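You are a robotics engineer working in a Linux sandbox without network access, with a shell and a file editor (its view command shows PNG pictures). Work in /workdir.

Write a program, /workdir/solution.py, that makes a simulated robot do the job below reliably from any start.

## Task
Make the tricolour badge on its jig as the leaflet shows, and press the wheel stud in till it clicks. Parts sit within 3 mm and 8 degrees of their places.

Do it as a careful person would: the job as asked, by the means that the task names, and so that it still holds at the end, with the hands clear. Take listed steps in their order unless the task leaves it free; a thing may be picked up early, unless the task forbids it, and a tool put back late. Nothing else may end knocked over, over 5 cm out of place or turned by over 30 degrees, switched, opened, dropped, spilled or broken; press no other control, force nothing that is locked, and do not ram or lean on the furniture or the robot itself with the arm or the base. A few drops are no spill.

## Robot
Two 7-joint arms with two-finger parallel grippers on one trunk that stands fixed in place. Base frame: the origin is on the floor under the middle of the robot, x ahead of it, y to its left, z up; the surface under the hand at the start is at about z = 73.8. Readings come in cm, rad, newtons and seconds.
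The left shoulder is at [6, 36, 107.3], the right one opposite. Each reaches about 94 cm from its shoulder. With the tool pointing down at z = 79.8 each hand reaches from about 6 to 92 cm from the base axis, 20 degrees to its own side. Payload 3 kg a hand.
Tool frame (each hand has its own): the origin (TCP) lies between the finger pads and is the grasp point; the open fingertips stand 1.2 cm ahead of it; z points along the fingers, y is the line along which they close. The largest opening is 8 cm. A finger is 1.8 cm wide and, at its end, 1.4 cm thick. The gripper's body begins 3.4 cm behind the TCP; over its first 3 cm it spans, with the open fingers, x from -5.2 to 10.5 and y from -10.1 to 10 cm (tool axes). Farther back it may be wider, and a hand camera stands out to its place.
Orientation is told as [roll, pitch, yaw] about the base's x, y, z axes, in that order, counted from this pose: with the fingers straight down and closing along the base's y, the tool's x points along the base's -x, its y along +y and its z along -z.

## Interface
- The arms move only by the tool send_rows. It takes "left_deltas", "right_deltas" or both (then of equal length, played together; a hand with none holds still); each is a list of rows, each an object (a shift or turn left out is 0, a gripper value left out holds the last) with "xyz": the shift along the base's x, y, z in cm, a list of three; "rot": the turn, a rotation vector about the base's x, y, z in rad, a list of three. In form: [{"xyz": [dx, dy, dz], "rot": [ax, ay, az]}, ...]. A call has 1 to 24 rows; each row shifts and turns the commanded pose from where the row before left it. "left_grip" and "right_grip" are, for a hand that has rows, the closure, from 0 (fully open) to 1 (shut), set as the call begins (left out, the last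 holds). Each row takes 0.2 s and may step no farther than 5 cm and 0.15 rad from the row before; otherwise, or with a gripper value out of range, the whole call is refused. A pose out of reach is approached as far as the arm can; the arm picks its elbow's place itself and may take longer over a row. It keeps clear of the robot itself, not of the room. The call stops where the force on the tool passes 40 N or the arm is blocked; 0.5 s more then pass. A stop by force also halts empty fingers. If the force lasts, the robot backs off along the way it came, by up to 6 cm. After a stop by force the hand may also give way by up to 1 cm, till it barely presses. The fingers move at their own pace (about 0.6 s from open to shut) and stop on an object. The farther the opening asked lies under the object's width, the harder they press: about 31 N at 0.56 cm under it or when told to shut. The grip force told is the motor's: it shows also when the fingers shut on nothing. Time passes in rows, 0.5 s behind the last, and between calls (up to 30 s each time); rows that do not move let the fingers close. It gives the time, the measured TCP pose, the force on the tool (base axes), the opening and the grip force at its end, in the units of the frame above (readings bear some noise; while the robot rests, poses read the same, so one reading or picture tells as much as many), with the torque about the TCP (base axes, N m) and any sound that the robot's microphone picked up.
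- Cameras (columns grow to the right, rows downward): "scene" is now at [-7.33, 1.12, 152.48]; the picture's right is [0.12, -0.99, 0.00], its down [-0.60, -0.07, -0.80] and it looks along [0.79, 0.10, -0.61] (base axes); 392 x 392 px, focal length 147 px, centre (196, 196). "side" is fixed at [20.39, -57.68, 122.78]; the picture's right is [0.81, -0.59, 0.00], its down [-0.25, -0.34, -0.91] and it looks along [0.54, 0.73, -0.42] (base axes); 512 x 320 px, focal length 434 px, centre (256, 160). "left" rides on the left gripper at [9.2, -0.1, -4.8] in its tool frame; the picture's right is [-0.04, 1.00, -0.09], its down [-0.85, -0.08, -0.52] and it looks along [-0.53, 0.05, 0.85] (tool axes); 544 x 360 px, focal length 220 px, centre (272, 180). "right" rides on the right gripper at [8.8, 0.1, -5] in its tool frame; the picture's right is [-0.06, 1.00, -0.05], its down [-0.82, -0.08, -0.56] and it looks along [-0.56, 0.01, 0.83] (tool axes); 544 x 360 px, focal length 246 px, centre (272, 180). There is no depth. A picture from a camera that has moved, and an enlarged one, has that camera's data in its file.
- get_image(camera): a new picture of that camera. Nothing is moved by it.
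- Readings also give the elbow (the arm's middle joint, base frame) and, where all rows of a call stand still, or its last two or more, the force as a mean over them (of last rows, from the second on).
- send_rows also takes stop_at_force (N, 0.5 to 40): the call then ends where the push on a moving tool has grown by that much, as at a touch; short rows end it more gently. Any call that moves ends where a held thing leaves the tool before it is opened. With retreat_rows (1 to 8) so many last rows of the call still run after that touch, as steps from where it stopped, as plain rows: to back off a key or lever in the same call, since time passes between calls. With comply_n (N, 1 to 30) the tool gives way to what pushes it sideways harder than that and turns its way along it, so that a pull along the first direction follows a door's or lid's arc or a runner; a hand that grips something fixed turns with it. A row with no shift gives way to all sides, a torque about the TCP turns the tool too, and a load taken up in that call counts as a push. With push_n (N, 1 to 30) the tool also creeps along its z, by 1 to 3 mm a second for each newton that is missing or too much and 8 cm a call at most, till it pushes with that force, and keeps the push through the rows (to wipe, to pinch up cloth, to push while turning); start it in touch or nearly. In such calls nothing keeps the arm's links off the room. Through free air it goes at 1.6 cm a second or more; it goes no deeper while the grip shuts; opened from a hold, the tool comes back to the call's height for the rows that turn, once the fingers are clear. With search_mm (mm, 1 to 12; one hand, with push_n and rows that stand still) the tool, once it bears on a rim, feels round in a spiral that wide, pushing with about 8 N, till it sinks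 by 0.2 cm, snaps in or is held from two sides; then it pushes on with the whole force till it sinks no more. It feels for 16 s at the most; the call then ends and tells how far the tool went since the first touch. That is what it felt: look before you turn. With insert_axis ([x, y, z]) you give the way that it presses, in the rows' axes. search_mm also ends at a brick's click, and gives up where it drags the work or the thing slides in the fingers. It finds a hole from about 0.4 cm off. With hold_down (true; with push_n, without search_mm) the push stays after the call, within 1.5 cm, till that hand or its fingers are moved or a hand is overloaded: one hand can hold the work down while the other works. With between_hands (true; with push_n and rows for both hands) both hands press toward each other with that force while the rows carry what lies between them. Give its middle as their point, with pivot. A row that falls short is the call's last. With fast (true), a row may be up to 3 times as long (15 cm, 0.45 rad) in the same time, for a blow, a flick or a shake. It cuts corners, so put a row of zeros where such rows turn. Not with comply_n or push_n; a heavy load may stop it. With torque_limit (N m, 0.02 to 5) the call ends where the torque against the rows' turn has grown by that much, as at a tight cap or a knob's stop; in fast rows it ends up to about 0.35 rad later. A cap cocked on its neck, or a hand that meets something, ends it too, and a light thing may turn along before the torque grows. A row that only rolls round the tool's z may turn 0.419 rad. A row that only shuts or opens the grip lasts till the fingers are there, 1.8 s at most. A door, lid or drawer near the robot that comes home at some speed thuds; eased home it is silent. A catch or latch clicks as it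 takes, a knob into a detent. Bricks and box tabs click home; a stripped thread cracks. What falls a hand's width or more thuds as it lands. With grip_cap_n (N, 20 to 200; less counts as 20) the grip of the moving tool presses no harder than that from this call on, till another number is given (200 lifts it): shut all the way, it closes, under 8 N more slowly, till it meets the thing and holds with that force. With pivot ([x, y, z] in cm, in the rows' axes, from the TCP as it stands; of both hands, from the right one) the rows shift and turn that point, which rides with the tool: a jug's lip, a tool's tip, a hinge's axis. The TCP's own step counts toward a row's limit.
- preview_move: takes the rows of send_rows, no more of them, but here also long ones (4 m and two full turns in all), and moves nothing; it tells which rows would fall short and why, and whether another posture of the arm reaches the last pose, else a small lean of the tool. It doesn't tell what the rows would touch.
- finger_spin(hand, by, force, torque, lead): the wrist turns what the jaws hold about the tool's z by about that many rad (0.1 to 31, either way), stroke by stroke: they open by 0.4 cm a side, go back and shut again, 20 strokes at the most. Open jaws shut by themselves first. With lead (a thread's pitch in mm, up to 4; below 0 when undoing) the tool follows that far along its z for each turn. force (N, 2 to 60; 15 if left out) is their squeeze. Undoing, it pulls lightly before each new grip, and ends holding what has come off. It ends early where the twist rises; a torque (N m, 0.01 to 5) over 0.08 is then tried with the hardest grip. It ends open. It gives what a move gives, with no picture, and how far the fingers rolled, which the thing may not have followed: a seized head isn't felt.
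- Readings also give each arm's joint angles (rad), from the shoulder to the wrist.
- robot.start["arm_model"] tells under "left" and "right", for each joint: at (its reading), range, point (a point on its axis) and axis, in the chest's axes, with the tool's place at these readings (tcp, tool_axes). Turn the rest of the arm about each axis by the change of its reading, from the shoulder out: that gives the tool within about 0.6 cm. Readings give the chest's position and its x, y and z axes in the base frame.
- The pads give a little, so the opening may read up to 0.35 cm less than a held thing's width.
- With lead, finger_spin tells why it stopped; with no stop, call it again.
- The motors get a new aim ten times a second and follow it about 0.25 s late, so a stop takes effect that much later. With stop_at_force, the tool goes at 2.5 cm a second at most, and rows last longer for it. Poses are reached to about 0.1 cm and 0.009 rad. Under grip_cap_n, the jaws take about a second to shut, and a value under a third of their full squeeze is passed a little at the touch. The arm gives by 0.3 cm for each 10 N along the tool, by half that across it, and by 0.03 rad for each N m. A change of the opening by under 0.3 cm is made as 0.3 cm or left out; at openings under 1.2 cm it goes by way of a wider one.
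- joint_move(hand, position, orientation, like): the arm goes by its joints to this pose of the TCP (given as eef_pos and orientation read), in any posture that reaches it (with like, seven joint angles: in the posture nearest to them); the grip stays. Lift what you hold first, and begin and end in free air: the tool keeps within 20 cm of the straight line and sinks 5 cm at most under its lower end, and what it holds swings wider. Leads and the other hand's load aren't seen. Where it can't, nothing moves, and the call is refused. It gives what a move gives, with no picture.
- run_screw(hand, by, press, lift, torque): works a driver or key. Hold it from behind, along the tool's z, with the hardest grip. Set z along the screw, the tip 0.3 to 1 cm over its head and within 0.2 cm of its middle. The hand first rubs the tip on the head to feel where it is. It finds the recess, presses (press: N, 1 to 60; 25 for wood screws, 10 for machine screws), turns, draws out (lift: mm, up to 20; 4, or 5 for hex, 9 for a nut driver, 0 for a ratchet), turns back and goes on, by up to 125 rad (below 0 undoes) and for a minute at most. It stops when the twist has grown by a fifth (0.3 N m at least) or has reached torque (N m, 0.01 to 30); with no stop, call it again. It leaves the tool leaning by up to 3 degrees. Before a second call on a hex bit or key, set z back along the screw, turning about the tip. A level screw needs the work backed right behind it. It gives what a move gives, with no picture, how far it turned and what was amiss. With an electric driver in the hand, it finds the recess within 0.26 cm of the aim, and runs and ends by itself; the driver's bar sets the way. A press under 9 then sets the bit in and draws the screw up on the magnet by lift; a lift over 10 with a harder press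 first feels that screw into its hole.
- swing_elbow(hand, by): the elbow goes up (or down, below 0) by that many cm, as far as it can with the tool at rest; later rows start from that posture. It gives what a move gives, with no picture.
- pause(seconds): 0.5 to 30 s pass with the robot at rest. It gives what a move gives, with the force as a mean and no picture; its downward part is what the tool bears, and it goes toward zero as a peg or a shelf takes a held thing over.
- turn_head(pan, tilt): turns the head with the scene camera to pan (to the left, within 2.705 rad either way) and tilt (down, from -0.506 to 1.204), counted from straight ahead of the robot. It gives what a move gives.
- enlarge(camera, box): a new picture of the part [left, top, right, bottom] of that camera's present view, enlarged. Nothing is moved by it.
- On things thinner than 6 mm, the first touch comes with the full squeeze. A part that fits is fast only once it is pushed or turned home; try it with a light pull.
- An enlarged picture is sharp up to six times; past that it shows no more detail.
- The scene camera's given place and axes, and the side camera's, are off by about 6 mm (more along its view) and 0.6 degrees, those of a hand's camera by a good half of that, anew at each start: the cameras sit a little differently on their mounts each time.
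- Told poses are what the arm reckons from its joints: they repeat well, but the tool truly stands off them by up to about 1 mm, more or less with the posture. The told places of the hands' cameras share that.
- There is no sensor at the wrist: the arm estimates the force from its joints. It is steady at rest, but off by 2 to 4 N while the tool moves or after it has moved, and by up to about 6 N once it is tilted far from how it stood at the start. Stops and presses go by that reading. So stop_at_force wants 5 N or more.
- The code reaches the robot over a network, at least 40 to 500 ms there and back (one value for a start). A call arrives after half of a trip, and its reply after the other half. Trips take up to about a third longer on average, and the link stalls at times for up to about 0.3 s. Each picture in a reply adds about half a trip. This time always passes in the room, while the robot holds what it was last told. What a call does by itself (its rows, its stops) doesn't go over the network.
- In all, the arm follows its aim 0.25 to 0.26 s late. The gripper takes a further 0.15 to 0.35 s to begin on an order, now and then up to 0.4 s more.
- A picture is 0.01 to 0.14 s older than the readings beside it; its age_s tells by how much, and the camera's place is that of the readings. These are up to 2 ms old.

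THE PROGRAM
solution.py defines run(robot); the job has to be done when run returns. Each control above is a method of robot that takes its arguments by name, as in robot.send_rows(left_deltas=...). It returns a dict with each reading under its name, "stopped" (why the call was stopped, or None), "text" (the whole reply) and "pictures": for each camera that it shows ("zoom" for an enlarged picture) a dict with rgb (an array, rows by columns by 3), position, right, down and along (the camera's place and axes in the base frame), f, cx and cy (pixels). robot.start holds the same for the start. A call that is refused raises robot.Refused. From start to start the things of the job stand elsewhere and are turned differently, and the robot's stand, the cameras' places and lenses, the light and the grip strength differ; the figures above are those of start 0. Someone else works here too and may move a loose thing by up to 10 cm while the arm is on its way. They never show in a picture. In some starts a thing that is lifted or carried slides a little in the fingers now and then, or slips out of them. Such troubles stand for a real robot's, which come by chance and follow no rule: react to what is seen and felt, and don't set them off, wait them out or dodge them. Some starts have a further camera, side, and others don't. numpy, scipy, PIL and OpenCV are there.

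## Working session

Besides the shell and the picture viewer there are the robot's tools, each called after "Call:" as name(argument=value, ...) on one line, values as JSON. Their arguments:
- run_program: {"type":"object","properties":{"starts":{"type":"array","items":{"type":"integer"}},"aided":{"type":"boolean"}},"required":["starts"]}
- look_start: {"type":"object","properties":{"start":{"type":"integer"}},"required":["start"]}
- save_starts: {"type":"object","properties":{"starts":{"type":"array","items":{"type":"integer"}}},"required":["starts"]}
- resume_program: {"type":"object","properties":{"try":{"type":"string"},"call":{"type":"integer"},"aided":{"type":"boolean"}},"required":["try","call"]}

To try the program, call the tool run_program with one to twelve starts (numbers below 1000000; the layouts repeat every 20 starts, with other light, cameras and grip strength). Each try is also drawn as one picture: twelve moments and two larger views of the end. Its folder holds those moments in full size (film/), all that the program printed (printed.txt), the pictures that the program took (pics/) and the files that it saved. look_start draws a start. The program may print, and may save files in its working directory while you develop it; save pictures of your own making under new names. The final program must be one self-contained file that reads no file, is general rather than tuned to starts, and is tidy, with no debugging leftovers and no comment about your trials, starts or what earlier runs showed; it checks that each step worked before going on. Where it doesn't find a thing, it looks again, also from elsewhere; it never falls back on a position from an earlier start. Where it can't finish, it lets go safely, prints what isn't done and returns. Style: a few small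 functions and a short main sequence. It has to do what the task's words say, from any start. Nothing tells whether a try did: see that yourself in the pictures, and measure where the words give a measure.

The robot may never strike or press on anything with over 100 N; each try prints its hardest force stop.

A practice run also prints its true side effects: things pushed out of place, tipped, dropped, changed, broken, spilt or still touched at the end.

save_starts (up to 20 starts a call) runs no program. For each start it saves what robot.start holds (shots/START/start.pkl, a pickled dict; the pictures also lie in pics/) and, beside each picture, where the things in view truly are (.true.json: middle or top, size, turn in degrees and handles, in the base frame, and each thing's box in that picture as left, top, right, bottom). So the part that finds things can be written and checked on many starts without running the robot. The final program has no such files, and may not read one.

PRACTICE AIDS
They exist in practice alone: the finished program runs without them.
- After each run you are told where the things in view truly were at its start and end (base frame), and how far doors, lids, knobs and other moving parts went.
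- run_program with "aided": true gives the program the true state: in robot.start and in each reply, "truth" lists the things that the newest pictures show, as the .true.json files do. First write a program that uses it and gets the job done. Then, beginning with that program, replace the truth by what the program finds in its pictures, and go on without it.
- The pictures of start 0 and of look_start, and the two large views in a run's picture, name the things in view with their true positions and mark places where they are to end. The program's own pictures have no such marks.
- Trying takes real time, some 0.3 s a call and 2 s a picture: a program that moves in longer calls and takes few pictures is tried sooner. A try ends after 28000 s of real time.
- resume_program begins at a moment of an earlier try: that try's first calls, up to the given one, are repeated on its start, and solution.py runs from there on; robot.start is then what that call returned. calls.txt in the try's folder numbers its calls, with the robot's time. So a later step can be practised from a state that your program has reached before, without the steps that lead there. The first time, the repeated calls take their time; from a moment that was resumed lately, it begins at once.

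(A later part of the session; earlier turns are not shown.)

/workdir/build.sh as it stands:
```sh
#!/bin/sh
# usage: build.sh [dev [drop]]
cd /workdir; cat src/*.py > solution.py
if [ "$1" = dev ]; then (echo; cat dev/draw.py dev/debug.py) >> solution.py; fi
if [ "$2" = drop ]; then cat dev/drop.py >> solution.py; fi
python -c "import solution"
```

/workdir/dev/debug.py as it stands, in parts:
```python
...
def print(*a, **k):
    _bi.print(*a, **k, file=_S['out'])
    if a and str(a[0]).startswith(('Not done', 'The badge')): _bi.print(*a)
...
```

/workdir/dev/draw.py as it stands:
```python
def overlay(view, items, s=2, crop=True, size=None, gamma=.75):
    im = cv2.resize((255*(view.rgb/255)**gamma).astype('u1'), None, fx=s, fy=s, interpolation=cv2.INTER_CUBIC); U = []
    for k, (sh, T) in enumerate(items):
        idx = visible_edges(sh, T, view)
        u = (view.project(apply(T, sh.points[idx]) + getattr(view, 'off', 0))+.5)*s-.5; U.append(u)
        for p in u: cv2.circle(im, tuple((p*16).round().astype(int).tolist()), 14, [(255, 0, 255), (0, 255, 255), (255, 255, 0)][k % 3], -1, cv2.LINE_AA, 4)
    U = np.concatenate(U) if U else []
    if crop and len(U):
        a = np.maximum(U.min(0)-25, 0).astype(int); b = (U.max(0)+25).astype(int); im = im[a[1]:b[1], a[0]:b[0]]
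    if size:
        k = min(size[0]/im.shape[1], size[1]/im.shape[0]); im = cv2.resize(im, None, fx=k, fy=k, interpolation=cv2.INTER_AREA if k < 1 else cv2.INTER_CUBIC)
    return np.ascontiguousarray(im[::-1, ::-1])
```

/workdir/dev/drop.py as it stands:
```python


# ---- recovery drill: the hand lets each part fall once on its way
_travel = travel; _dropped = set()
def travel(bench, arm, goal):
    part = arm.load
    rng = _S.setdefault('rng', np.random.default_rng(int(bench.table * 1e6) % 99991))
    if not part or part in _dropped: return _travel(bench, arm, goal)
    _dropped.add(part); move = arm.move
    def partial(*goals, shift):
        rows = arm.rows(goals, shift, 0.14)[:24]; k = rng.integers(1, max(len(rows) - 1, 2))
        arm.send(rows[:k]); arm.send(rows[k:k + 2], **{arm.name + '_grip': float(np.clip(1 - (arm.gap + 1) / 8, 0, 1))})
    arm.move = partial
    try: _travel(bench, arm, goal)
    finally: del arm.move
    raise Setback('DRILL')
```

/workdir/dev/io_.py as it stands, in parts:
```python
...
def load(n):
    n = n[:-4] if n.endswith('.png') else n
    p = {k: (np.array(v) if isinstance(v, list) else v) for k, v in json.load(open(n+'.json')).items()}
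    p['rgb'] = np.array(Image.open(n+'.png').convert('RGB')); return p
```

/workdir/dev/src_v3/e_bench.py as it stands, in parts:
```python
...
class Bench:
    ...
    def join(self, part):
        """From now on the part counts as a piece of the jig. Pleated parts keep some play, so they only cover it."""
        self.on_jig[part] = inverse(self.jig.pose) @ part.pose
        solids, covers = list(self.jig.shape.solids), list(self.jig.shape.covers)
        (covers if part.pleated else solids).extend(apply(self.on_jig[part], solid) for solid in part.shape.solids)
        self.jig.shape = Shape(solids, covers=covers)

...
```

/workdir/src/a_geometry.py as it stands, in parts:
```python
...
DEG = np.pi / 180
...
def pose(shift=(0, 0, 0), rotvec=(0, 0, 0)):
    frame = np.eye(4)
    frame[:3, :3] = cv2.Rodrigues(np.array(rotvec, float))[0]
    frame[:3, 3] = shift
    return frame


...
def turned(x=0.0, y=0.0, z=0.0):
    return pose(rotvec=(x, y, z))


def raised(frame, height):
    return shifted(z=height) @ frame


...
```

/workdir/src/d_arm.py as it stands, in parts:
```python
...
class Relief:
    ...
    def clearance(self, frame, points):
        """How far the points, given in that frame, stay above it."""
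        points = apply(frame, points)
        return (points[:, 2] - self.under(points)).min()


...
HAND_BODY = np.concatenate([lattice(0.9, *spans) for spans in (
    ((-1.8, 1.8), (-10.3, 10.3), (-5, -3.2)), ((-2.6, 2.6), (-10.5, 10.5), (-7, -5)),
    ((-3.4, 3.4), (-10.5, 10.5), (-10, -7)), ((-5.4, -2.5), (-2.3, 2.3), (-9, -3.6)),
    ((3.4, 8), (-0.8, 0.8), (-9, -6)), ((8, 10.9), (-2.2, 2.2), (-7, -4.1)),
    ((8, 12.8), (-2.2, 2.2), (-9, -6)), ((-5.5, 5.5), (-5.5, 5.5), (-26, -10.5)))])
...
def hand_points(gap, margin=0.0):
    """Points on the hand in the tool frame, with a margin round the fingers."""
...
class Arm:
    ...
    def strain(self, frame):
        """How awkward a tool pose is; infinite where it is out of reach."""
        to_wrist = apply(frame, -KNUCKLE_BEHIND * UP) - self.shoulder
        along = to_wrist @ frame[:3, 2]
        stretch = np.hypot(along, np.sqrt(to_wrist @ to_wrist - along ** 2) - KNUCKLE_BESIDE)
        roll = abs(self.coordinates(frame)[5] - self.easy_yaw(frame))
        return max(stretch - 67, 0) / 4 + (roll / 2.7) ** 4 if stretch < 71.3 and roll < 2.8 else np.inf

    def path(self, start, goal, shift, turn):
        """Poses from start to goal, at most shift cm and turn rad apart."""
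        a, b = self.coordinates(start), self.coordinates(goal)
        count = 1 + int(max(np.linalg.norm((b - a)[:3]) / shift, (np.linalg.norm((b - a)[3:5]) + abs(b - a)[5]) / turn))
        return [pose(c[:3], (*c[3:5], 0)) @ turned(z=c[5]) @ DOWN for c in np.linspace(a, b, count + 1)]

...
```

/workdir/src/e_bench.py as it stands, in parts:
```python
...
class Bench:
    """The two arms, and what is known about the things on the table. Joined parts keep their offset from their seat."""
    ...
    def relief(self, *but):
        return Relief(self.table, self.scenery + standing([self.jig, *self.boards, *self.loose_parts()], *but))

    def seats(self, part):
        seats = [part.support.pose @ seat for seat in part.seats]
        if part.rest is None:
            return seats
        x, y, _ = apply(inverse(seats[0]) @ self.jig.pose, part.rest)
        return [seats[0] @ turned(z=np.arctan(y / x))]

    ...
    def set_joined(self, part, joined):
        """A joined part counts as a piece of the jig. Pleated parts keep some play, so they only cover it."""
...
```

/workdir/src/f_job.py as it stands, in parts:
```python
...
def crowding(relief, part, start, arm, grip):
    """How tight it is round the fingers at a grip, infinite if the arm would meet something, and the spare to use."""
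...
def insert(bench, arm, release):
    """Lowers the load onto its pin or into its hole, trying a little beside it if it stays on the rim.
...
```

View /workdir/runs/038_start100/film.png

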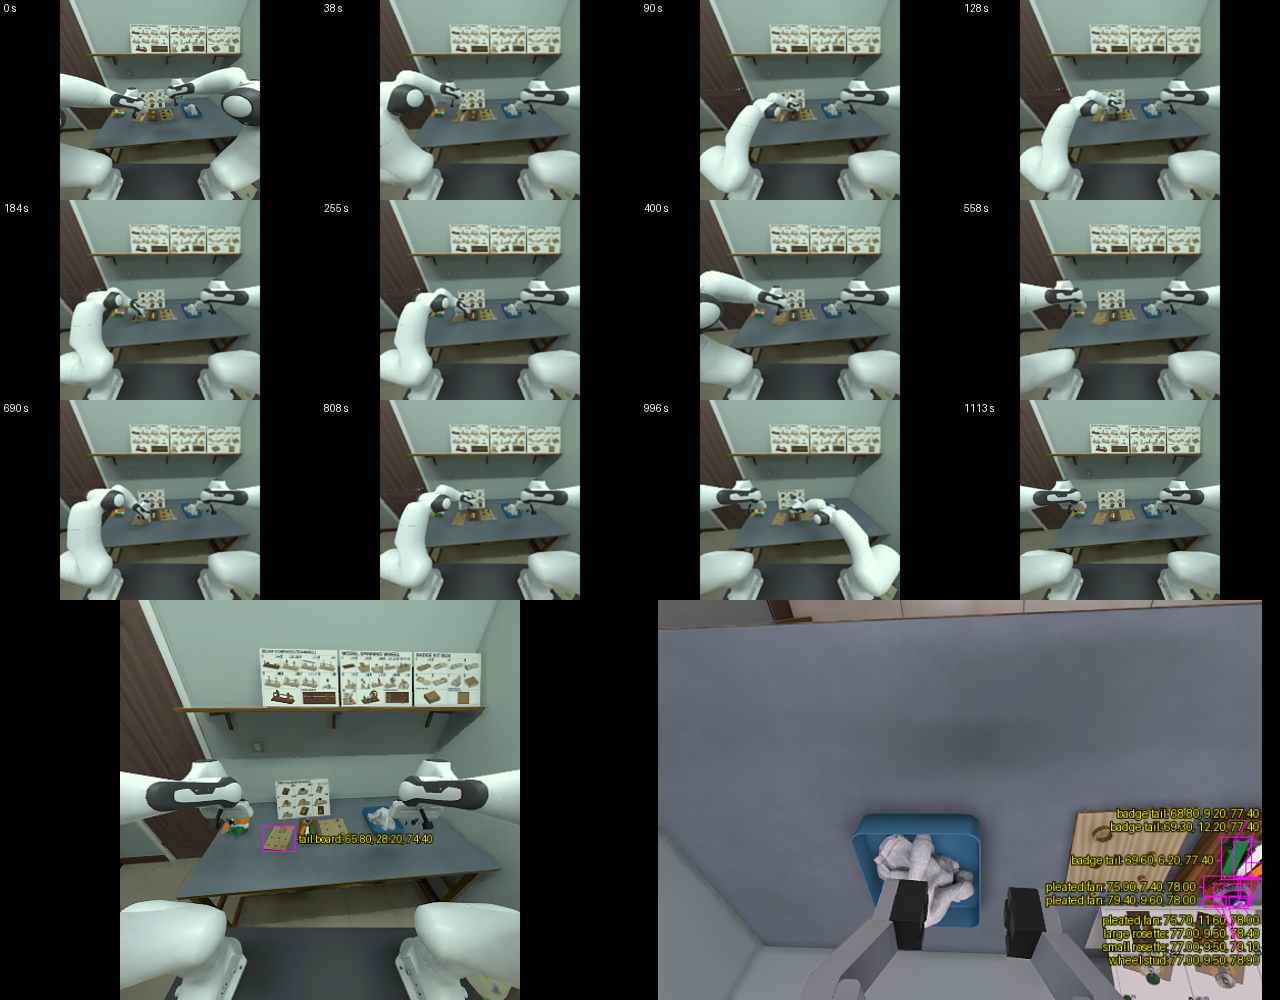

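```bash
cd /workdir; ls runs/038_start100; ls runs/038_start100/pics | wc -l; ls runs/038_start100/pics | head -8; ls runs/038_start100/film; cat dev/mont.py
```

```text
calls.txt
film
film.png
pics
printed.txt
solution.py
428
000_left.json
000_left.png
000_right.json
000_right.png
000_scene.json
000_scene.png
000_side.json
000_side.png
00_0s.png
01_38s.png
02_90s.png
03_128s.png
04_184s.png
05_255s.png
06_400s.png
07_558s.png
08_690s.png
09_808s.png
10_996s.png
11_1113s.png
import sys
from PIL import Image
# usage: mont.py out cols scale rot files...
out, cols, sc, rot = sys.argv[1], int(sys.argv[2]), float(sys.argv[3]), int(sys.argv[4])
ims = [Image.open(f).convert('RGB') for f in sys.argv[5:]]
ims = [i.rotate(rot).resize((int(i.width*sc), int(i.height*sc)), Image.LANCZOS) for i in ims]
w = max(i.width for i in ims); h = max(i.height for i in ims)
M = Image.new('RGB', (w*cols, h*((len(ims)+cols-1)//cols)))
for k, i in enumerate(ims): M.paste(i, (k % cols*w, k//cols*h))
M.save(out)
```

```bash
cd /workdir && ls runs/038_start100/pics/*.png | sed 's/.*\///' | tr '\n' ' ' | cut -c1-1800; echo; F=$(ls runs/038_start100/pics/*zoom*.png | sed -n '38,133p' | awk 'NR%2==0'); python dev/mont.py /tmp/m.png 6 0.42 180 $F; echo $F | tr ' ' '\n' | sed 's/.*\///;s/_.*//' | tr '\n' ' '; python -c "
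from PIL import Image; print(Image.open('/tmp/m.png').size)"
```

```text
000_left.png 000_right.png 000_scene.png 000_side.png 001_left.png 002_right.png 005_zoom.png 009_zoom.png 012_zoom.png 013_zoom.png 015_zoom.png 019_zoom.png 020_zoom.png 021_zoom.png 023_zoom.png 024_zoom.png 025_zoom.png 027_zoom.png 028_zoom.png 032_zoom.png 033_zoom.png 034_zoom.png 035_zoom.png 036_zoom.png 037_zoom.png 054_zoom.png 065_zoom.png 068_zoom.png 074_zoom.png 079_zoom.png 081_zoom.png 086_zoom.png 097_zoom.png 101_zoom.png 106_zoom.png 111_zoom.png 113_zoom.png 118_zoom.png 122_zoom.png 133_zoom.png 135_zoom.png 140_zoom.png 145_zoom.png 147_zoom.png 152_zoom.png 167_zoom.png 168_zoom.png 170_zoom.png 171_zoom.png 173_zoom.png 174_zoom.png 179_zoom.png 192_zoom.png 193_zoom.png 195_zoom.png 196_zoom.png 198_zoom.png 199_zoom.png 204_zoom.png 208_zoom.png 221_zoom.png 222_zoom.png 224_zoom.png 225_zoom.png 227_zoom.png 228_zoom.png 233_zoom.png 237_zoom.png 238_zoom.png 240_zoom.png 241_zoom.png 244_zoom.png 245_zoom.png 249_zoom.png 253_zoom.png 265_zoom.png 266_zoom.png 269_zoom.png 270_zoom.png 272_zoom.png 273_zoom.png 276_zoom.png 277_zoom.png 279_zoom.png 280_zoom.png 282_zoom.png 283_zoom.png 287_zoom.png 291_zoom.png 303_zoom.png 304_zoom.png 306_zoom.png 307_zoom.png 309_zoom.png 311_zoom.png 315_zoom.png 320_zoom.png 321_zoom.png 323_zoom.png 324_zoom.png 326_zoom.png 327_zoom.png 331_zoom.png 335_zoom.png 336_zoom.png 339_zoom.png 340_zoom.png 342_zoom.png 343_zoom.png 347_zoom.png 351_zoom.png 352_zoom.png 354_zoom.png 355_zoom.png 357_zoom.png 358_zoom.png 363_zoom.png 367_zoom.png 368_zoom.png 370_zoom.png 371_zoom.png 373_zoom.png 374_zoom.png 379_zoom.png 383_zoom.png 394_zoom.png 395_zoom.png 398_zoom.png 399_zoom.png 401_zoom.png 402_zoom.png 407_zoom.png 413_zoom.png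 414_zoom.png 416_zoom.png 417_zoom.png 419_zoom.png 420_zoom.png 424

152 168 171 174 192 195 198 204 221 224 227 233 238 241 245 253 266 270 273 277 280 283 291 304 307 311 320 323 326 331 336 340 343 351 354 357 363 368 371 374 383 395 399 402 413 416 419 424 (1368, 1208)
```

View /tmp/m.png

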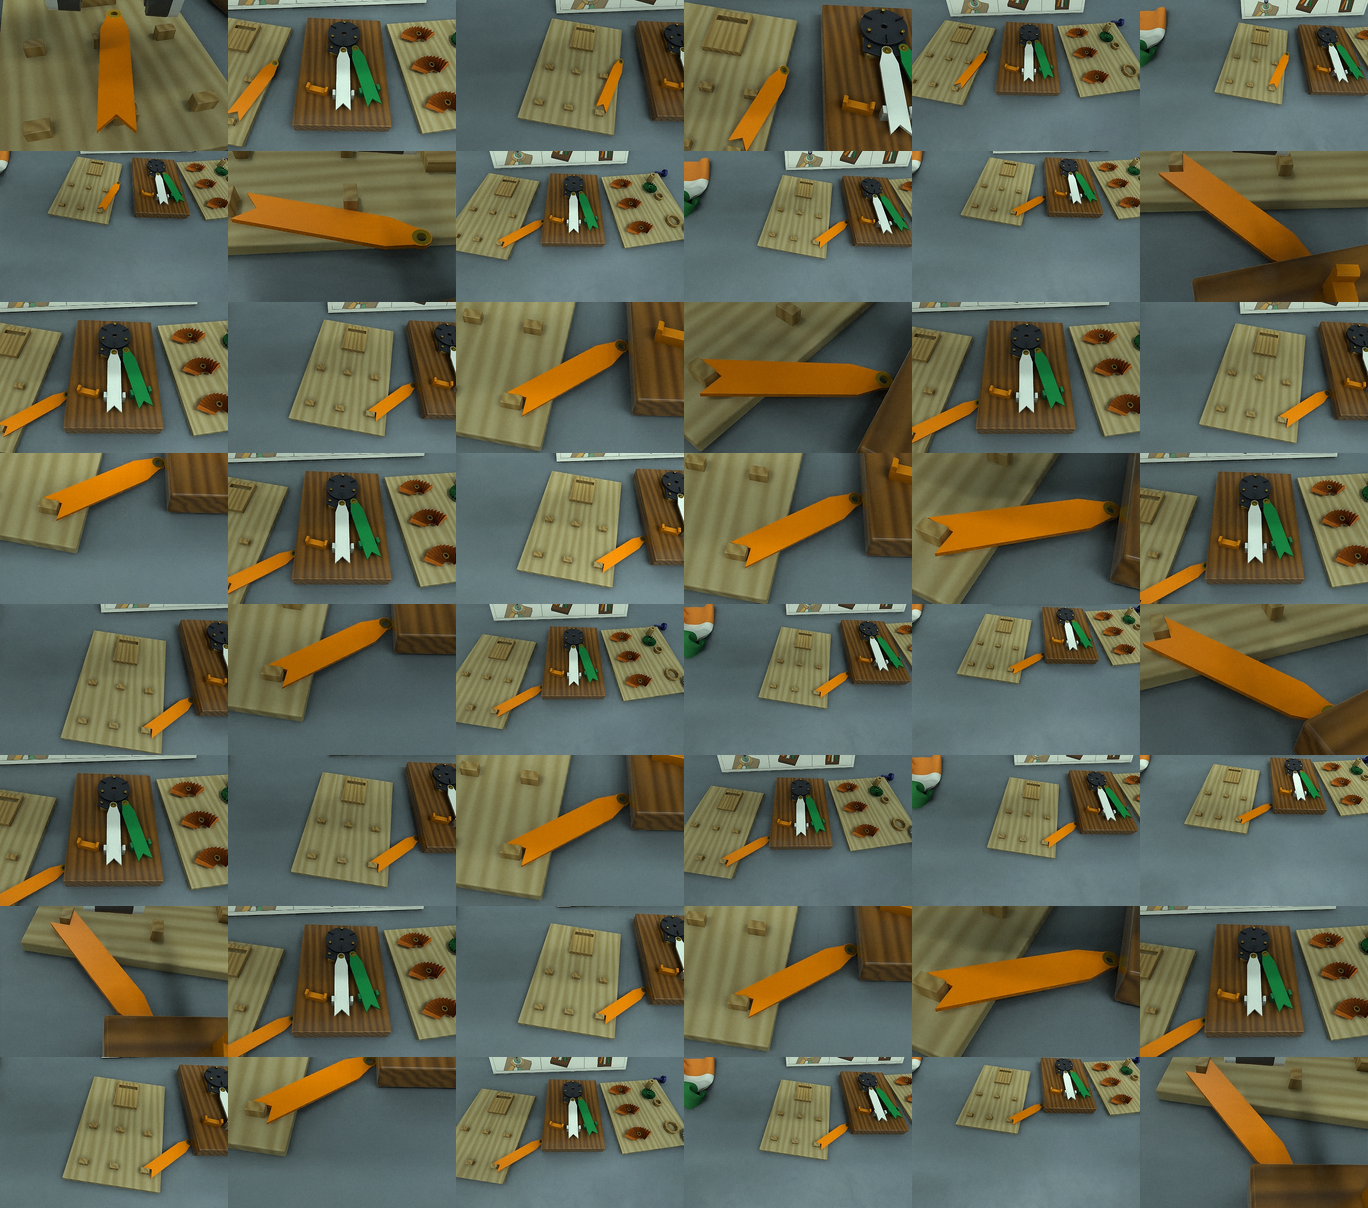

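```bash
cd /workdir && ./build.sh dev; sed -n 152,266p runs/038_start100/calls.txt | awk '{printf "%s %s %s; ", $1,$2,substr($4,1,4)}'; P=runs/038_start100/pics; python dev/mont.py /tmp/m.png 3 0.8 180 $P/{174,179,199,204,208,228,233,249,253}_zoom.png
```

```text
152 213.1 send; 153 214.9 send; 154 216.2 send; 155 217.5 send; 156 219.7 send; 157 221.9 send; 158 223.0 send; 159 224.2 send; 160 226.4 send; 161 228.3 send; 162 228.4 enla; 163 228.6 enla; 164 231.1 send; 165 231.2 enla; 166 231.3 enla; 167 233.3 send; 168 233.4 enla; 169 233.6 enla; 170 240.8 prev; 171 243.5 send; 172 244.7 send; 173 244.9 enla; 174 245.2 prev; 175 247.1 send; 176 247.9 send; 177 248.1 enla; 178 253.3 send; 179 254.6 send; 180 256.2 send; 181 257.4 send; 182 259.7 send; 183 262.1 send; 184 263.3 send; 185 264.3 send; 186 266.5 send; 187 268.4 send; 188 268.5 enla; 189 268.7 enla; 190 271.9 send; 191 272.0 enla; 192 272.2 enla; 193 274.9 send; 194 275.0 enla; 195 275.2 enla; 196 280.4 prev; 197 283.1 send; 198 284.3 send; 199 284.5 enla; 200 286.4 send; 201 288.6 send; 202 291.6 send; 203 291.8 enla; 204 291.9 enla; 205 295.2 send; 206 295.3 enla; 207 295.5 enla; 208 298.1 send; 209 298.3 enla; 210 298.4 enla; 211 302.5 prev; 212 304.6 send; 213 305.8 send; 214 305.9 enla; 215 306.2 prev; 216 307.1 send; 217 308.0 send; 218 308.1 enla; 219 313.3 send; 220 314.6 send; 221 315.8 send; 222 317.4 send; 223 319.6 send; 224 321.9 send; 225 322.9 send; 226 324.1 send; 227 326.4 send; 228 328.2 send; 229 328.4 enla; 230 328.6 enla; 231 331.7 send; 232 331.8 enla; 233 332.0 enla; 234 333.9 send; 235 334.0 enla; 236 334.2 enla; 237 357.3 send; 238 357.4 enla; 239 357.6 enla; 240 360.8 send; 241 360.9 enla; 242 361.1 enla; 243 363.1 send; 244 363.2 enla; 245 363.4 enla; 246 367.9 prev; 247 369.8 send;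 248 371.0 send; 249 371.2 enla; 250 372.2 prev; 251 373.7 send; 252 374.5 send; 253 374.6 enla; 254 379.8 send; 255 381.3 send; 256 382.7 send; 257 383.9 send; 258 386.2 send; 259 388.5 send; 260 389.5 send; 261 390.5 send; 262 392.7 send; 263 394.7 send; 264 394.8 enla; 265 395.0 enla; 266 397.4 send; 
```

View /tmp/m.png

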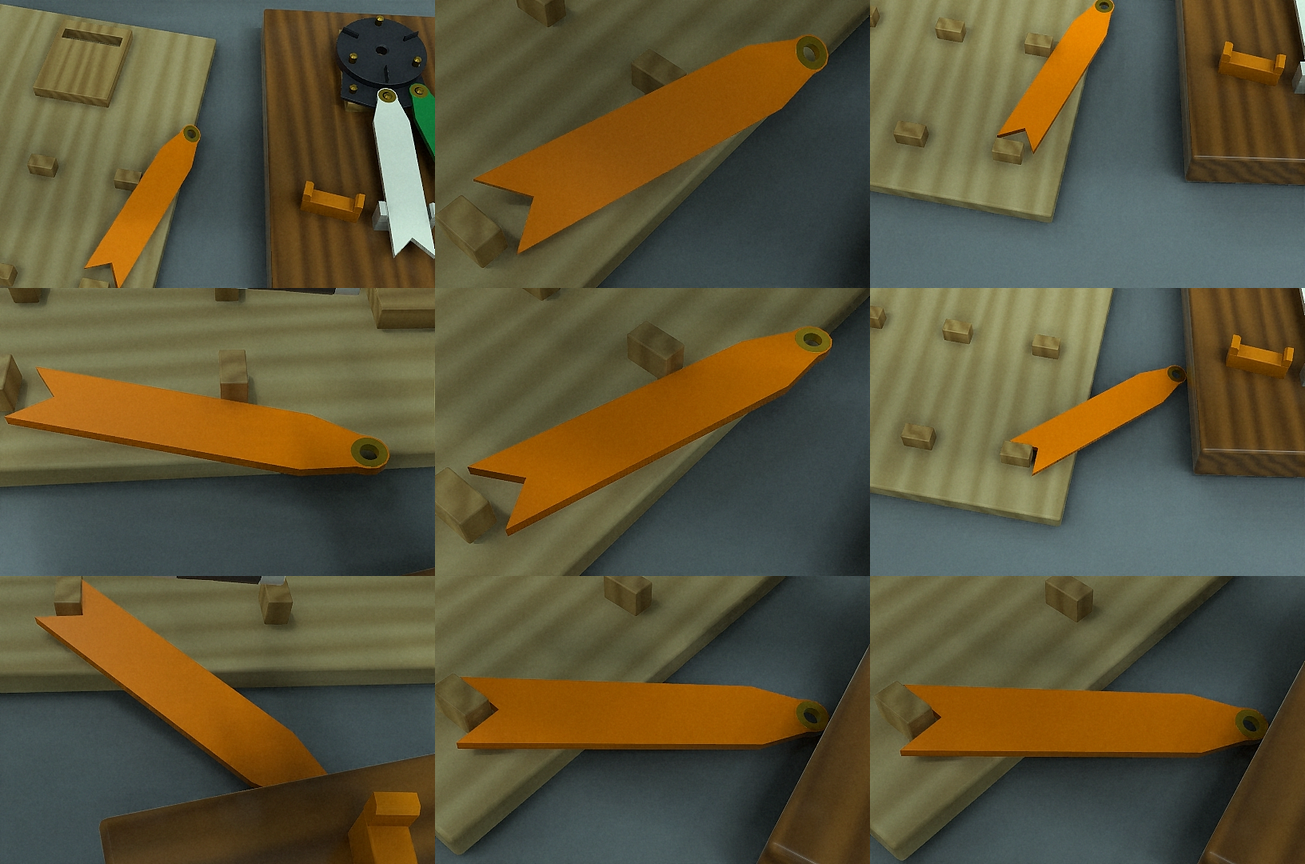

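Call:
run_program(starts=[100])

```text
start 100: the program ran to its end; ended at 595 s after 386 calls; force stops 0; side effects: none; picture: runs/039_start100/film.png
truly, at the start (base frame, cm): badge back middle [79.6, 25.0, 75.5], turned -149.0 degrees; badge tail middle [66.9, 29.0, 75.4], turned -111.0 degrees; badge tail middle [66.0, 24.6, 75.4], turned -99.0 degrees; badge tail middle [68.0, 34.0, 75.4], turned -100.0 degrees; pleated fan middle [66.0, -5.9, 75.6], turned -81.0 degrees; pleated fan middle [72.7, -4.9, 75.6], turned -81.0 degrees; pleated fan middle [79.4, -3.8, 75.6], turned -81.0 degrees; large rosette middle [65.4, -20.0, 75.0], turned 54.0 degrees; small rosette middle [78.7, -12.2, 75.0], turned -122.0 degrees; wheel stud middle [85.5, -17.9, 74.7], turned -17.0 degrees; rosette board middle [73.6, -9.6, 75.3], turned -81.0 degrees; tail board middle [71.0, 28.7, 74.4], turned -99.0 degrees; badge jig middle [71.7, 9.8, 75.6], turned -90.0 degrees
truly, at the end (base frame, cm): badge back middle [76.2, 9.8, 77.3], turned -89.0 degrees; badge tail middle [69.4, 12.8, 77.4], turned -104.0 degrees; badge tail middle [68.7, 9.7, 77.4], turned -89.0 degrees; badge tail middle [69.4, 6.7, 77.4], turned -76.0 degrees; pleated fan middle [75.7, 7.7, 78.0], turned 152.0 degrees; pleated fan middle [75.7, 11.9, 78.0], turned 29.0 degrees; pleated fan middle [79.2, 9.8, 78.0], turned -89.0 degrees; large rosette middle [76.9, 9.7, 78.4], turned 51.0 degrees; small rosette middle [76.9, 9.8, 79.1], turned -118.0 degrees; wheel stud middle [76.9, 9.8, 78.9], turned -106.0 degrees; tail board middle [71.0, 28.7, 74.4], turned -99.0 degrees
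The badge is made and its stud has clicked in.
```

Call:
resume_program(try="038_start100", call=161)

```text
start 100: the program ran to its end; ended at 939 s after 421 calls; force stops 0; side effects: none; picture: runs/040_start100/film.png
truly, at the start (base frame, cm): badge back middle [79.6, 25.0, 75.5], turned -149.0 degrees; badge tail middle [66.9, 29.0, 75.4], turned -111.0 degrees; badge tail middle [66.0, 24.6, 75.4], turned -99.0 degrees; badge tail middle [68.0, 34.0, 75.4], turned -100.0 degrees; pleated fan middle [66.0, -5.9, 75.6], turned -81.0 degrees; pleated fan middle [72.7, -4.9, 75.6], turned -81.0 degrees; pleated fan middle [79.4, -3.8, 75.6], turned -81.0 degrees; large rosette middle [65.4, -20.0, 75.0], turned 54.0 degrees; small rosette middle [78.7, -12.2, 75.0], turned -122.0 degrees; wheel stud middle [85.5, -17.9, 74.7], turned -17.0 degrees; rosette board middle [73.6, -9.6, 75.3], turned -81.0 degrees; tail board middle [71.0, 28.7, 74.4], turned -99.0 degrees; badge jig middle [71.7, 9.8, 75.6], turned -90.0 degrees
truly, at the end (base frame, cm): badge back middle [76.3, 9.6, 77.3], turned -88.0 degrees; badge tail middle [51.7, 0.0, 73.6], turned -120.0 degrees; badge tail middle [68.8, 9.3, 77.4], turned -86.0 degrees; badge tail middle [69.6, 6.3, 77.4], turned -72.0 degrees; pleated fan middle [66.0, -5.9, 75.6], turned -81.0 degrees; pleated fan middle [72.7, -4.9, 75.6], turned -81.0 degrees; pleated fan middle [79.4, -3.8, 75.6], turned -81.0 degrees; large rosette middle [65.4, -20.0, 75.0], turned 54.0 degrees; small rosette middle [78.7, -12.2, 75.0], turned -122.0 degrees; wheel stud middle [85.5, -17.9, 74.7], turned -17.0 degrees; tail board middle [66.0, 28.6, 74.4], turned -96.0 degrees
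Not done: the orange tail isn't in its place.
```

```bash
cd /workdir && cat dev/drop.py; python dev/brief.py 040 | cut -c1-250; grep -n "orange tail\|tail board" runs/040_start100/log.txt | cut -c1-190 | head -60
```

```text
# ---- recovery drill: the hand lets each part fall once on its way
_travel = travel; _dropped = set()
def travel(bench, arm, goal):
    part = arm.load
    rng = _S.setdefault('rng', np.random.default_rng(int(bench.table * 1e6) % 99991))
    if not part or part in _dropped: return _travel(bench, arm, goal)
    _dropped.add(part); move = arm.move
    def partial(*goals, shift):
        rows = arm.rows(goals, shift, 0.14)[:24]; k = rng.integers(1, max(len(rows) - 1, 2))
        arm.send(rows[:k]); arm.send(rows[k:k + 2], **{arm.name + '_grip': float(np.clip(1 - (arm.gap + 1) / 8, 0, 1))})
    arm.move = partial
    try: _travel(bench, arm, goal)
    finally: del arm.move
    raise Setback('DRILL')
== 040_start100
 cal0.37 cal0.46 #1:0.48 #14:0.54 #15:0.61 #16:0.67 #19:0.44 S(.06,-.04|0,-1|j.5) OK S(.07,.01|0,0|j.5) OK S(.09,.11|0,0|j.5) OK
PLAN none orange tail
[61] DRAG orange tail c0 !! no hand can get at it #29:0.54 #30:0.6 #31:0.62
[70] DRAG orange tail c0 #34:0.51 #35:0.58 #36:0.52
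[96] DRAG orange tail c0 #37NONE(orange tail 0.33) !! it isn't where it was #38:0.52 #39:0.6 #40:0.49
[126] DRAG orange tail c0 #47:0.5 #48:0.59 #49:0.49
[167] DRAG orange tail c0 #56:0.45 #57:0.59 #58:0.42
[195] orange tail right c1.63 #59:0.21 !! it isn't where it was #60:0.46 #61:0.6 #62:0.5
[240] DRAG orange tail c0 #73:0.46 #74:0.58 #75:0.44 pv
[268] orange tail left c2.32 #76NONE(orange tail 0.21) !! it isn't where it was #77:0.46 #78:0.61 #79:0.5
[297] DRAG orange tail c0 #86:0.46 #87:0.62 #88:0.44 pv
[354] DRAG orange tail c0 #99:0.45 #100:0.62 #101:0.45
[382] orange tail right c4.64 #102:0.29 #103:0.61
[415] orange tail left c4.01 #107:0.74
Not done: the orange tail isn't in its place.
real 767 cpu 207
repeats [2, 7, 2]
16:  #010 run/survey tail board: [0.6] [70.97 28.76 73.35] tilt 0.1 yaw -8.9 d [ 0.22  0.01 -0.19]
19:  #013 run/survey orange tail: [0.2  0.73] [72.23 20.68 73.8 ] tilt 0.0 yaw -24.6 d [ 9.56 -4.92 -1.59]
57:PLAN none orange tail
58:PLAN none orange tail
59:PLAN [61] DRAG orange tail cost 0
60:orange tail: no hand can get at it
63:  #030 look_afresh/find tail board: [0.6] [70.97 28.75 73.37] tilt 0.1 yaw -9.0 d [ 0.   -0.01 -0.12]
64:  #031 look_afresh/find orange tail: [0.62] [72.78 20.76 73.26] tilt 3.4 yaw -25.6 d [ 0.55  0.07 -0.54]
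65:PLAN none orange tail
66:PLAN none orange tail
67:PLAN [70] DRAG orange tail cost 0
69:  #032 drag/approach orange tail: [0.71] [71.93 20.75 74.44] tilt 0.0 yaw -24.9 d [-0.43 -0.02  0.48]
71:  #033 drag/approach orange tail: [0.77] [71.94 20.8  74.39] tilt 0.0 yaw -24.7 d [ 0.01  0.05 -0.05]
80:  #035 look_afresh/find tail board: [0.58] [70.26 28.71 73.35] tilt 0.1 yaw -8.8 d [-0.71 -0.04 -0.14]
81:  #036 look_afresh/find orange tail: [0.1  0.52] [68.16 16.99 72.3 ] tilt 8.7 yaw -55.6 d [-0.08 -2.5  -2.05]
82:PLAN none orange tail
83:PLAN none orange tail
84:PLAN [96] DRAG orange tail cost 0
86:  #037 drag/approach orange tail: [0.33 0.33] NONE [67.18 17.05 73.72] tilt 10.0 yaw -53.8 d [-0.35  0.03  0.42]
87:orange tail: it isn't where it was
91:  #039 look_afresh/find tail board: [0.6] [70.29 28.69 73.34] tilt 0.1 yaw -8.8 d [ 0.03 -0.03 -0.15]
92:  #040 look_afresh/find orange tail: [0.49] [68.07 17.01 72.38] tilt 9.6 yaw -55.6 d [ 0.54 -0.02 -0.92]
93:PLAN none orange tail
94:PLAN none orange tail
95:PLAN [111] DRAG orange tail cost 0
97:  #041 drag/approach orange tail: [0.32 0.32] NONE [67.17 17.06 73.69] tilt 10.1 yaw -53.8 d [-0.29  0.03  0.31]
98:orange tail: it isn't where it was
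102:  #043 look_afresh/find tail board: [0.6] [70.31 28.7  73.33] tilt 0.1 yaw -8.8 d [ 0.01  0.01 -0.16]
103:  #044 look_afresh/find orange tail: [0.5] [68.01 17.01 72.43] tilt 9.2 yaw -55.4 d [ 0.55 -0.02 -0.95]
104:PLAN none orange tail
105:PLAN none orange tail
106:PLAN [126] DRAG orange tail cost 0
108:  #045 drag/approach orange tail: [0.53] [67.25 17.11 73.6 ] tilt 10.6 yaw -53.1 d [-0.16  0.08  0.17]
110:  #046 drag/approach orange tail: [0.56] [67.26 17.13 73.58] tilt 10.6 yaw -53.2 d [ 0.01  0.02 -0.02]
119:  #048 look_afresh/find tail board: [0.59] [67.16 28.74 73.36] tilt 0.1 yaw -6.2 d [-3.14  0.04 -0.13]
120:  #049 look_afresh/find orange tail: [0.47 0.49] [65.73 16.83 72.07] tilt 9.6 yaw -54.2 d [ 2.27  0.32 -0.84]
121:PLAN none orange tail
122:PLAN none orange tail
123:PLAN [152] DRAG orange tail cost 0
125:  #050 drag/approach orange tail: [0.26 0.27] NONE [64.44 16.89 73.84] tilt 9.5 yaw -52.5 d [-0.63  0.06  0.77]
126:orange tail: it isn't where it was
130:  #052 look_afresh/find tail board: [0.6] [67.19 28.74 73.34] tilt 0.1 yaw -6.2 d [ 0.02 -0.   -0.15]
131:  #053 look_afresh/find orange tail: [0.5] [65.43 16.83 72.4 ] tilt 8.9 yaw -53.4 d [ 0.35 -0.01 -0.67]
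132:PLAN none orange tail
133:PLAN none orange tail
134:PLAN [167] DRAG orange tail cost 0
136:  #054 drag/approach orange tail: [0.54] [64.62 16.96 73.57] tilt 10.4 yaw -51.2 d [-0.21  0.11  0.17]
138:  #055 drag/approach orange tail: [0.52] [64.61 16.96 73.57] tilt 10.3 yaw -51.3 d [-0.01  0.   -0.  ]
147:  #057 look_afresh/find tail board: [0.59] [66.92 28.76 73.35] tilt 0.1 yaw -6.1 d [-0.27  0.02 -0.14]
148:  #058 look_afresh/find orange tail: [0.24 0.39 0.42] [61.87 16.79 77.19] tilt 47.6 yaw -80.2 d [0.88 1.53 4.69]
149:PLAN none orange tail
150:PLAN [195] orange tail right cost 1.63 grip [-4.39 -0.    1.03] w 2.0 c 1.60 pick [59.85 20.7  76.43 -0.22 -0.67  1.99] place [51.84 -0.28 74.8   0.15  0.09  2.09] real 406
152:  #059 pick/approach orange tail: [0.06 0.21] [63.88 16.47 74.66] tilt 0.0 yaw -55.1 d [ 2.74 -0.29 -3.53]
153:orange tail: it isn't where it was
157:  #061 look_afresh/find tail board: [0.6] [66.92 28.74 73.33] tilt 0.1 yaw -6.2 d [-0.   -0.01 -0.16]
158:  #062 look_afresh/find orange tail: [0.5] [65.22 16.65 72.17] tilt 9.3 yaw -55.1 d [ 1.35  0.18 -2.48]
159:PLAN none orange tail
160:PLAN none orange tail
161:PLAN [210] DRAG orange tail cost 0
163:  #063 drag/approach orange tail: [0.31 0.31] NONE [64.13 16.75 73.65] tilt 9.6 yaw -52.9 d [-0.47  0.08  0.47]
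```

```bash
cd /workdir && grep -n "TABLE\|find jig" runs/040_start100/log.txt | head -5 | cut -c1-160; cat > dev/scene.py <<'EOF'
# offline bench for planning tests
import sys, pickle, glob, numpy as np
sys.path.insert(0, '/workdir')
src = ''.join(open(f).read() for f in sorted(glob.glob('/workdir/src/*.py')))
exec(src)
np.set_printoptions(suppress=True, linewidth=200, precision=2)
class R:
    start = pickle.load(open('/workdir/shots/0/start.pkl', 'rb'))
    def get_image(s, camera): return s.start
def make(table=73.45):
    b = Bench(R()); b.table = table
    b.jig.pose = pose((76.85, 9.8, table + 3.5))
    b.boards[1].pose = pose((70.97, 28.75, table), (0, 0, -9 * DEG))
    b.boards[0].pose = pose((73.6, -9.6, table), (0, 0, 9 * DEG))
    for p in b.parts[:3]:
        p.pose = b.seats(p)[0]; b.set_joined(p, True)
    return b
EOF
cat > /tmp/t.py <<'EOF'
exec(open('/workdir/dev/scene.py').read())
b = make(); p = b.parts[3]
for name, P in (('flat', pose((71.94, 20.8, 74.4), (0,0,-24.7*DEG))), ('bridge', pose((67.95, 17.15, 73.58), (0,0,-53.2*DEG)) @ turned(y=10*DEG))):
    p.pose = P; rel = b.relief(p); print(name)
    for g in p.grips:
        t = P @ g.frame
        if g.frame[2,2] < -0.99 and g.frame[0,0] < 0:
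            tool = raised(t, p.bite + np.clip(-rel.clearance(P, p.shape.vertices), 0, .25))
            hp = hand_points(g.width + .55, .12); n = len(HAND_BODY)
            print(g.frame[:3,3], 'fingers', round(rel.clearance(tool, hp[:-n]), 2), 'body', round(rel.clearance(tool, HAND_BODY), 2), [ (round(a.strain(t),1), crowding(rel, p, P, a, g)[0]) for a in b.arms])
EOF
ls shots | head -3; python /tmp/t.py
```

```text
5:  #001 survey/find jig: [0.48] [76.86  9.96 77.05] tilt 0.1 yaw 0.4 d [ 0.45  0.21 -0.11]
6:TABLE 73.8 -> 73.55
26:TABLE 73.55 -> 73.49
61:  #029 look_afresh/find jig: [0.54] [76.82  9.96 76.9 ] tilt 0.1 yaw 0.4 d [-0.05 -0.03 -0.07]
62:TABLE 73.49 -> 73.49
0
1
10
flat
[-9.    0.    1.05] fingers 0.03 body 2.67 [(np.float64(0.0), 0), (inf, 0)]
[-7.9   0.    1.05] fingers 0.03 body 2.67 [(np.float64(0.0), 0), (inf, 0)]
[-6.8   0.    1.05] fingers 0.03 body 2.67 [(np.float64(0.0), 0), (inf, 0)]
[-5.7   0.    1.05] fingers -0.52 body 2.67 [(np.float64(0.0), inf), (inf, inf)]
[-4.6   0.    1.05] fingers -0.82 body 2.67 [(np.float64(0.0), inf), (inf, inf)]
[-3.5   0.    1.05] fingers -0.82 body 1.1 [(np.float64(0.0), inf), (inf, inf)]
[-2.4   0.    1.05] fingers 0.03 body 1.1 [(np.float64(0.0), 0.5), (inf, 0.5)]
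[0.4  0.   1.05] fingers 0.03 body 1.1 [(np.float64(0.0), 0), (inf, 0)]
[ 0.36 -0.17  1.05] fingers 0.03 body 1.1 [(np.float64(0.1), 0), (inf, 0)]
[0.36 0.17 1.05] fingers 0.03 body 1.19 [(np.float64(0.0), 0), (inf, 0)]
bridge
[-9.    0.    1.05] fingers 0.89 body 4.57 [(np.float64(0.1), 0), (inf, 0)]
[-7.9   0.    1.05] fingers 0.7 body 4.0 [(np.float64(0.1), 0), (inf, 0)]
[-6.8   0.    1.05] fingers 0.51 body 2.67 [(np.float64(0.1), 0), (inf, 0)]
[-5.7   0.    1.05] fingers 0.32 body 2.43 [(np.float64(0.1), 0), (inf, 0)]
[-4.6   0.    1.05] fingers 0.13 body 0.72 [(np.float64(0.1), 0), (inf, 0)]
[-3.5   0.    1.05] fingers 0.09 body 0.78 [(np.float64(0.1), 2), (inf, 2)]
[-2.4   0.    1.05] fingers -1.76 body 0.71 [(np.float64(0.1), inf), (inf, inf)]
[0.4  0.   1.05] fingers -4.08 body 0.08 [(np.float64(0.1), inf), (inf, inf)]
[ 0.36 -0.17  1.05] fingers -2.66 body 0.26 [(np.float64(0.2), inf), (inf, inf)]
[0.36 0.17 1.05] fingers -4.13 body -0.4 [(np.float64(0.0), inf), (inf, inf)]
```

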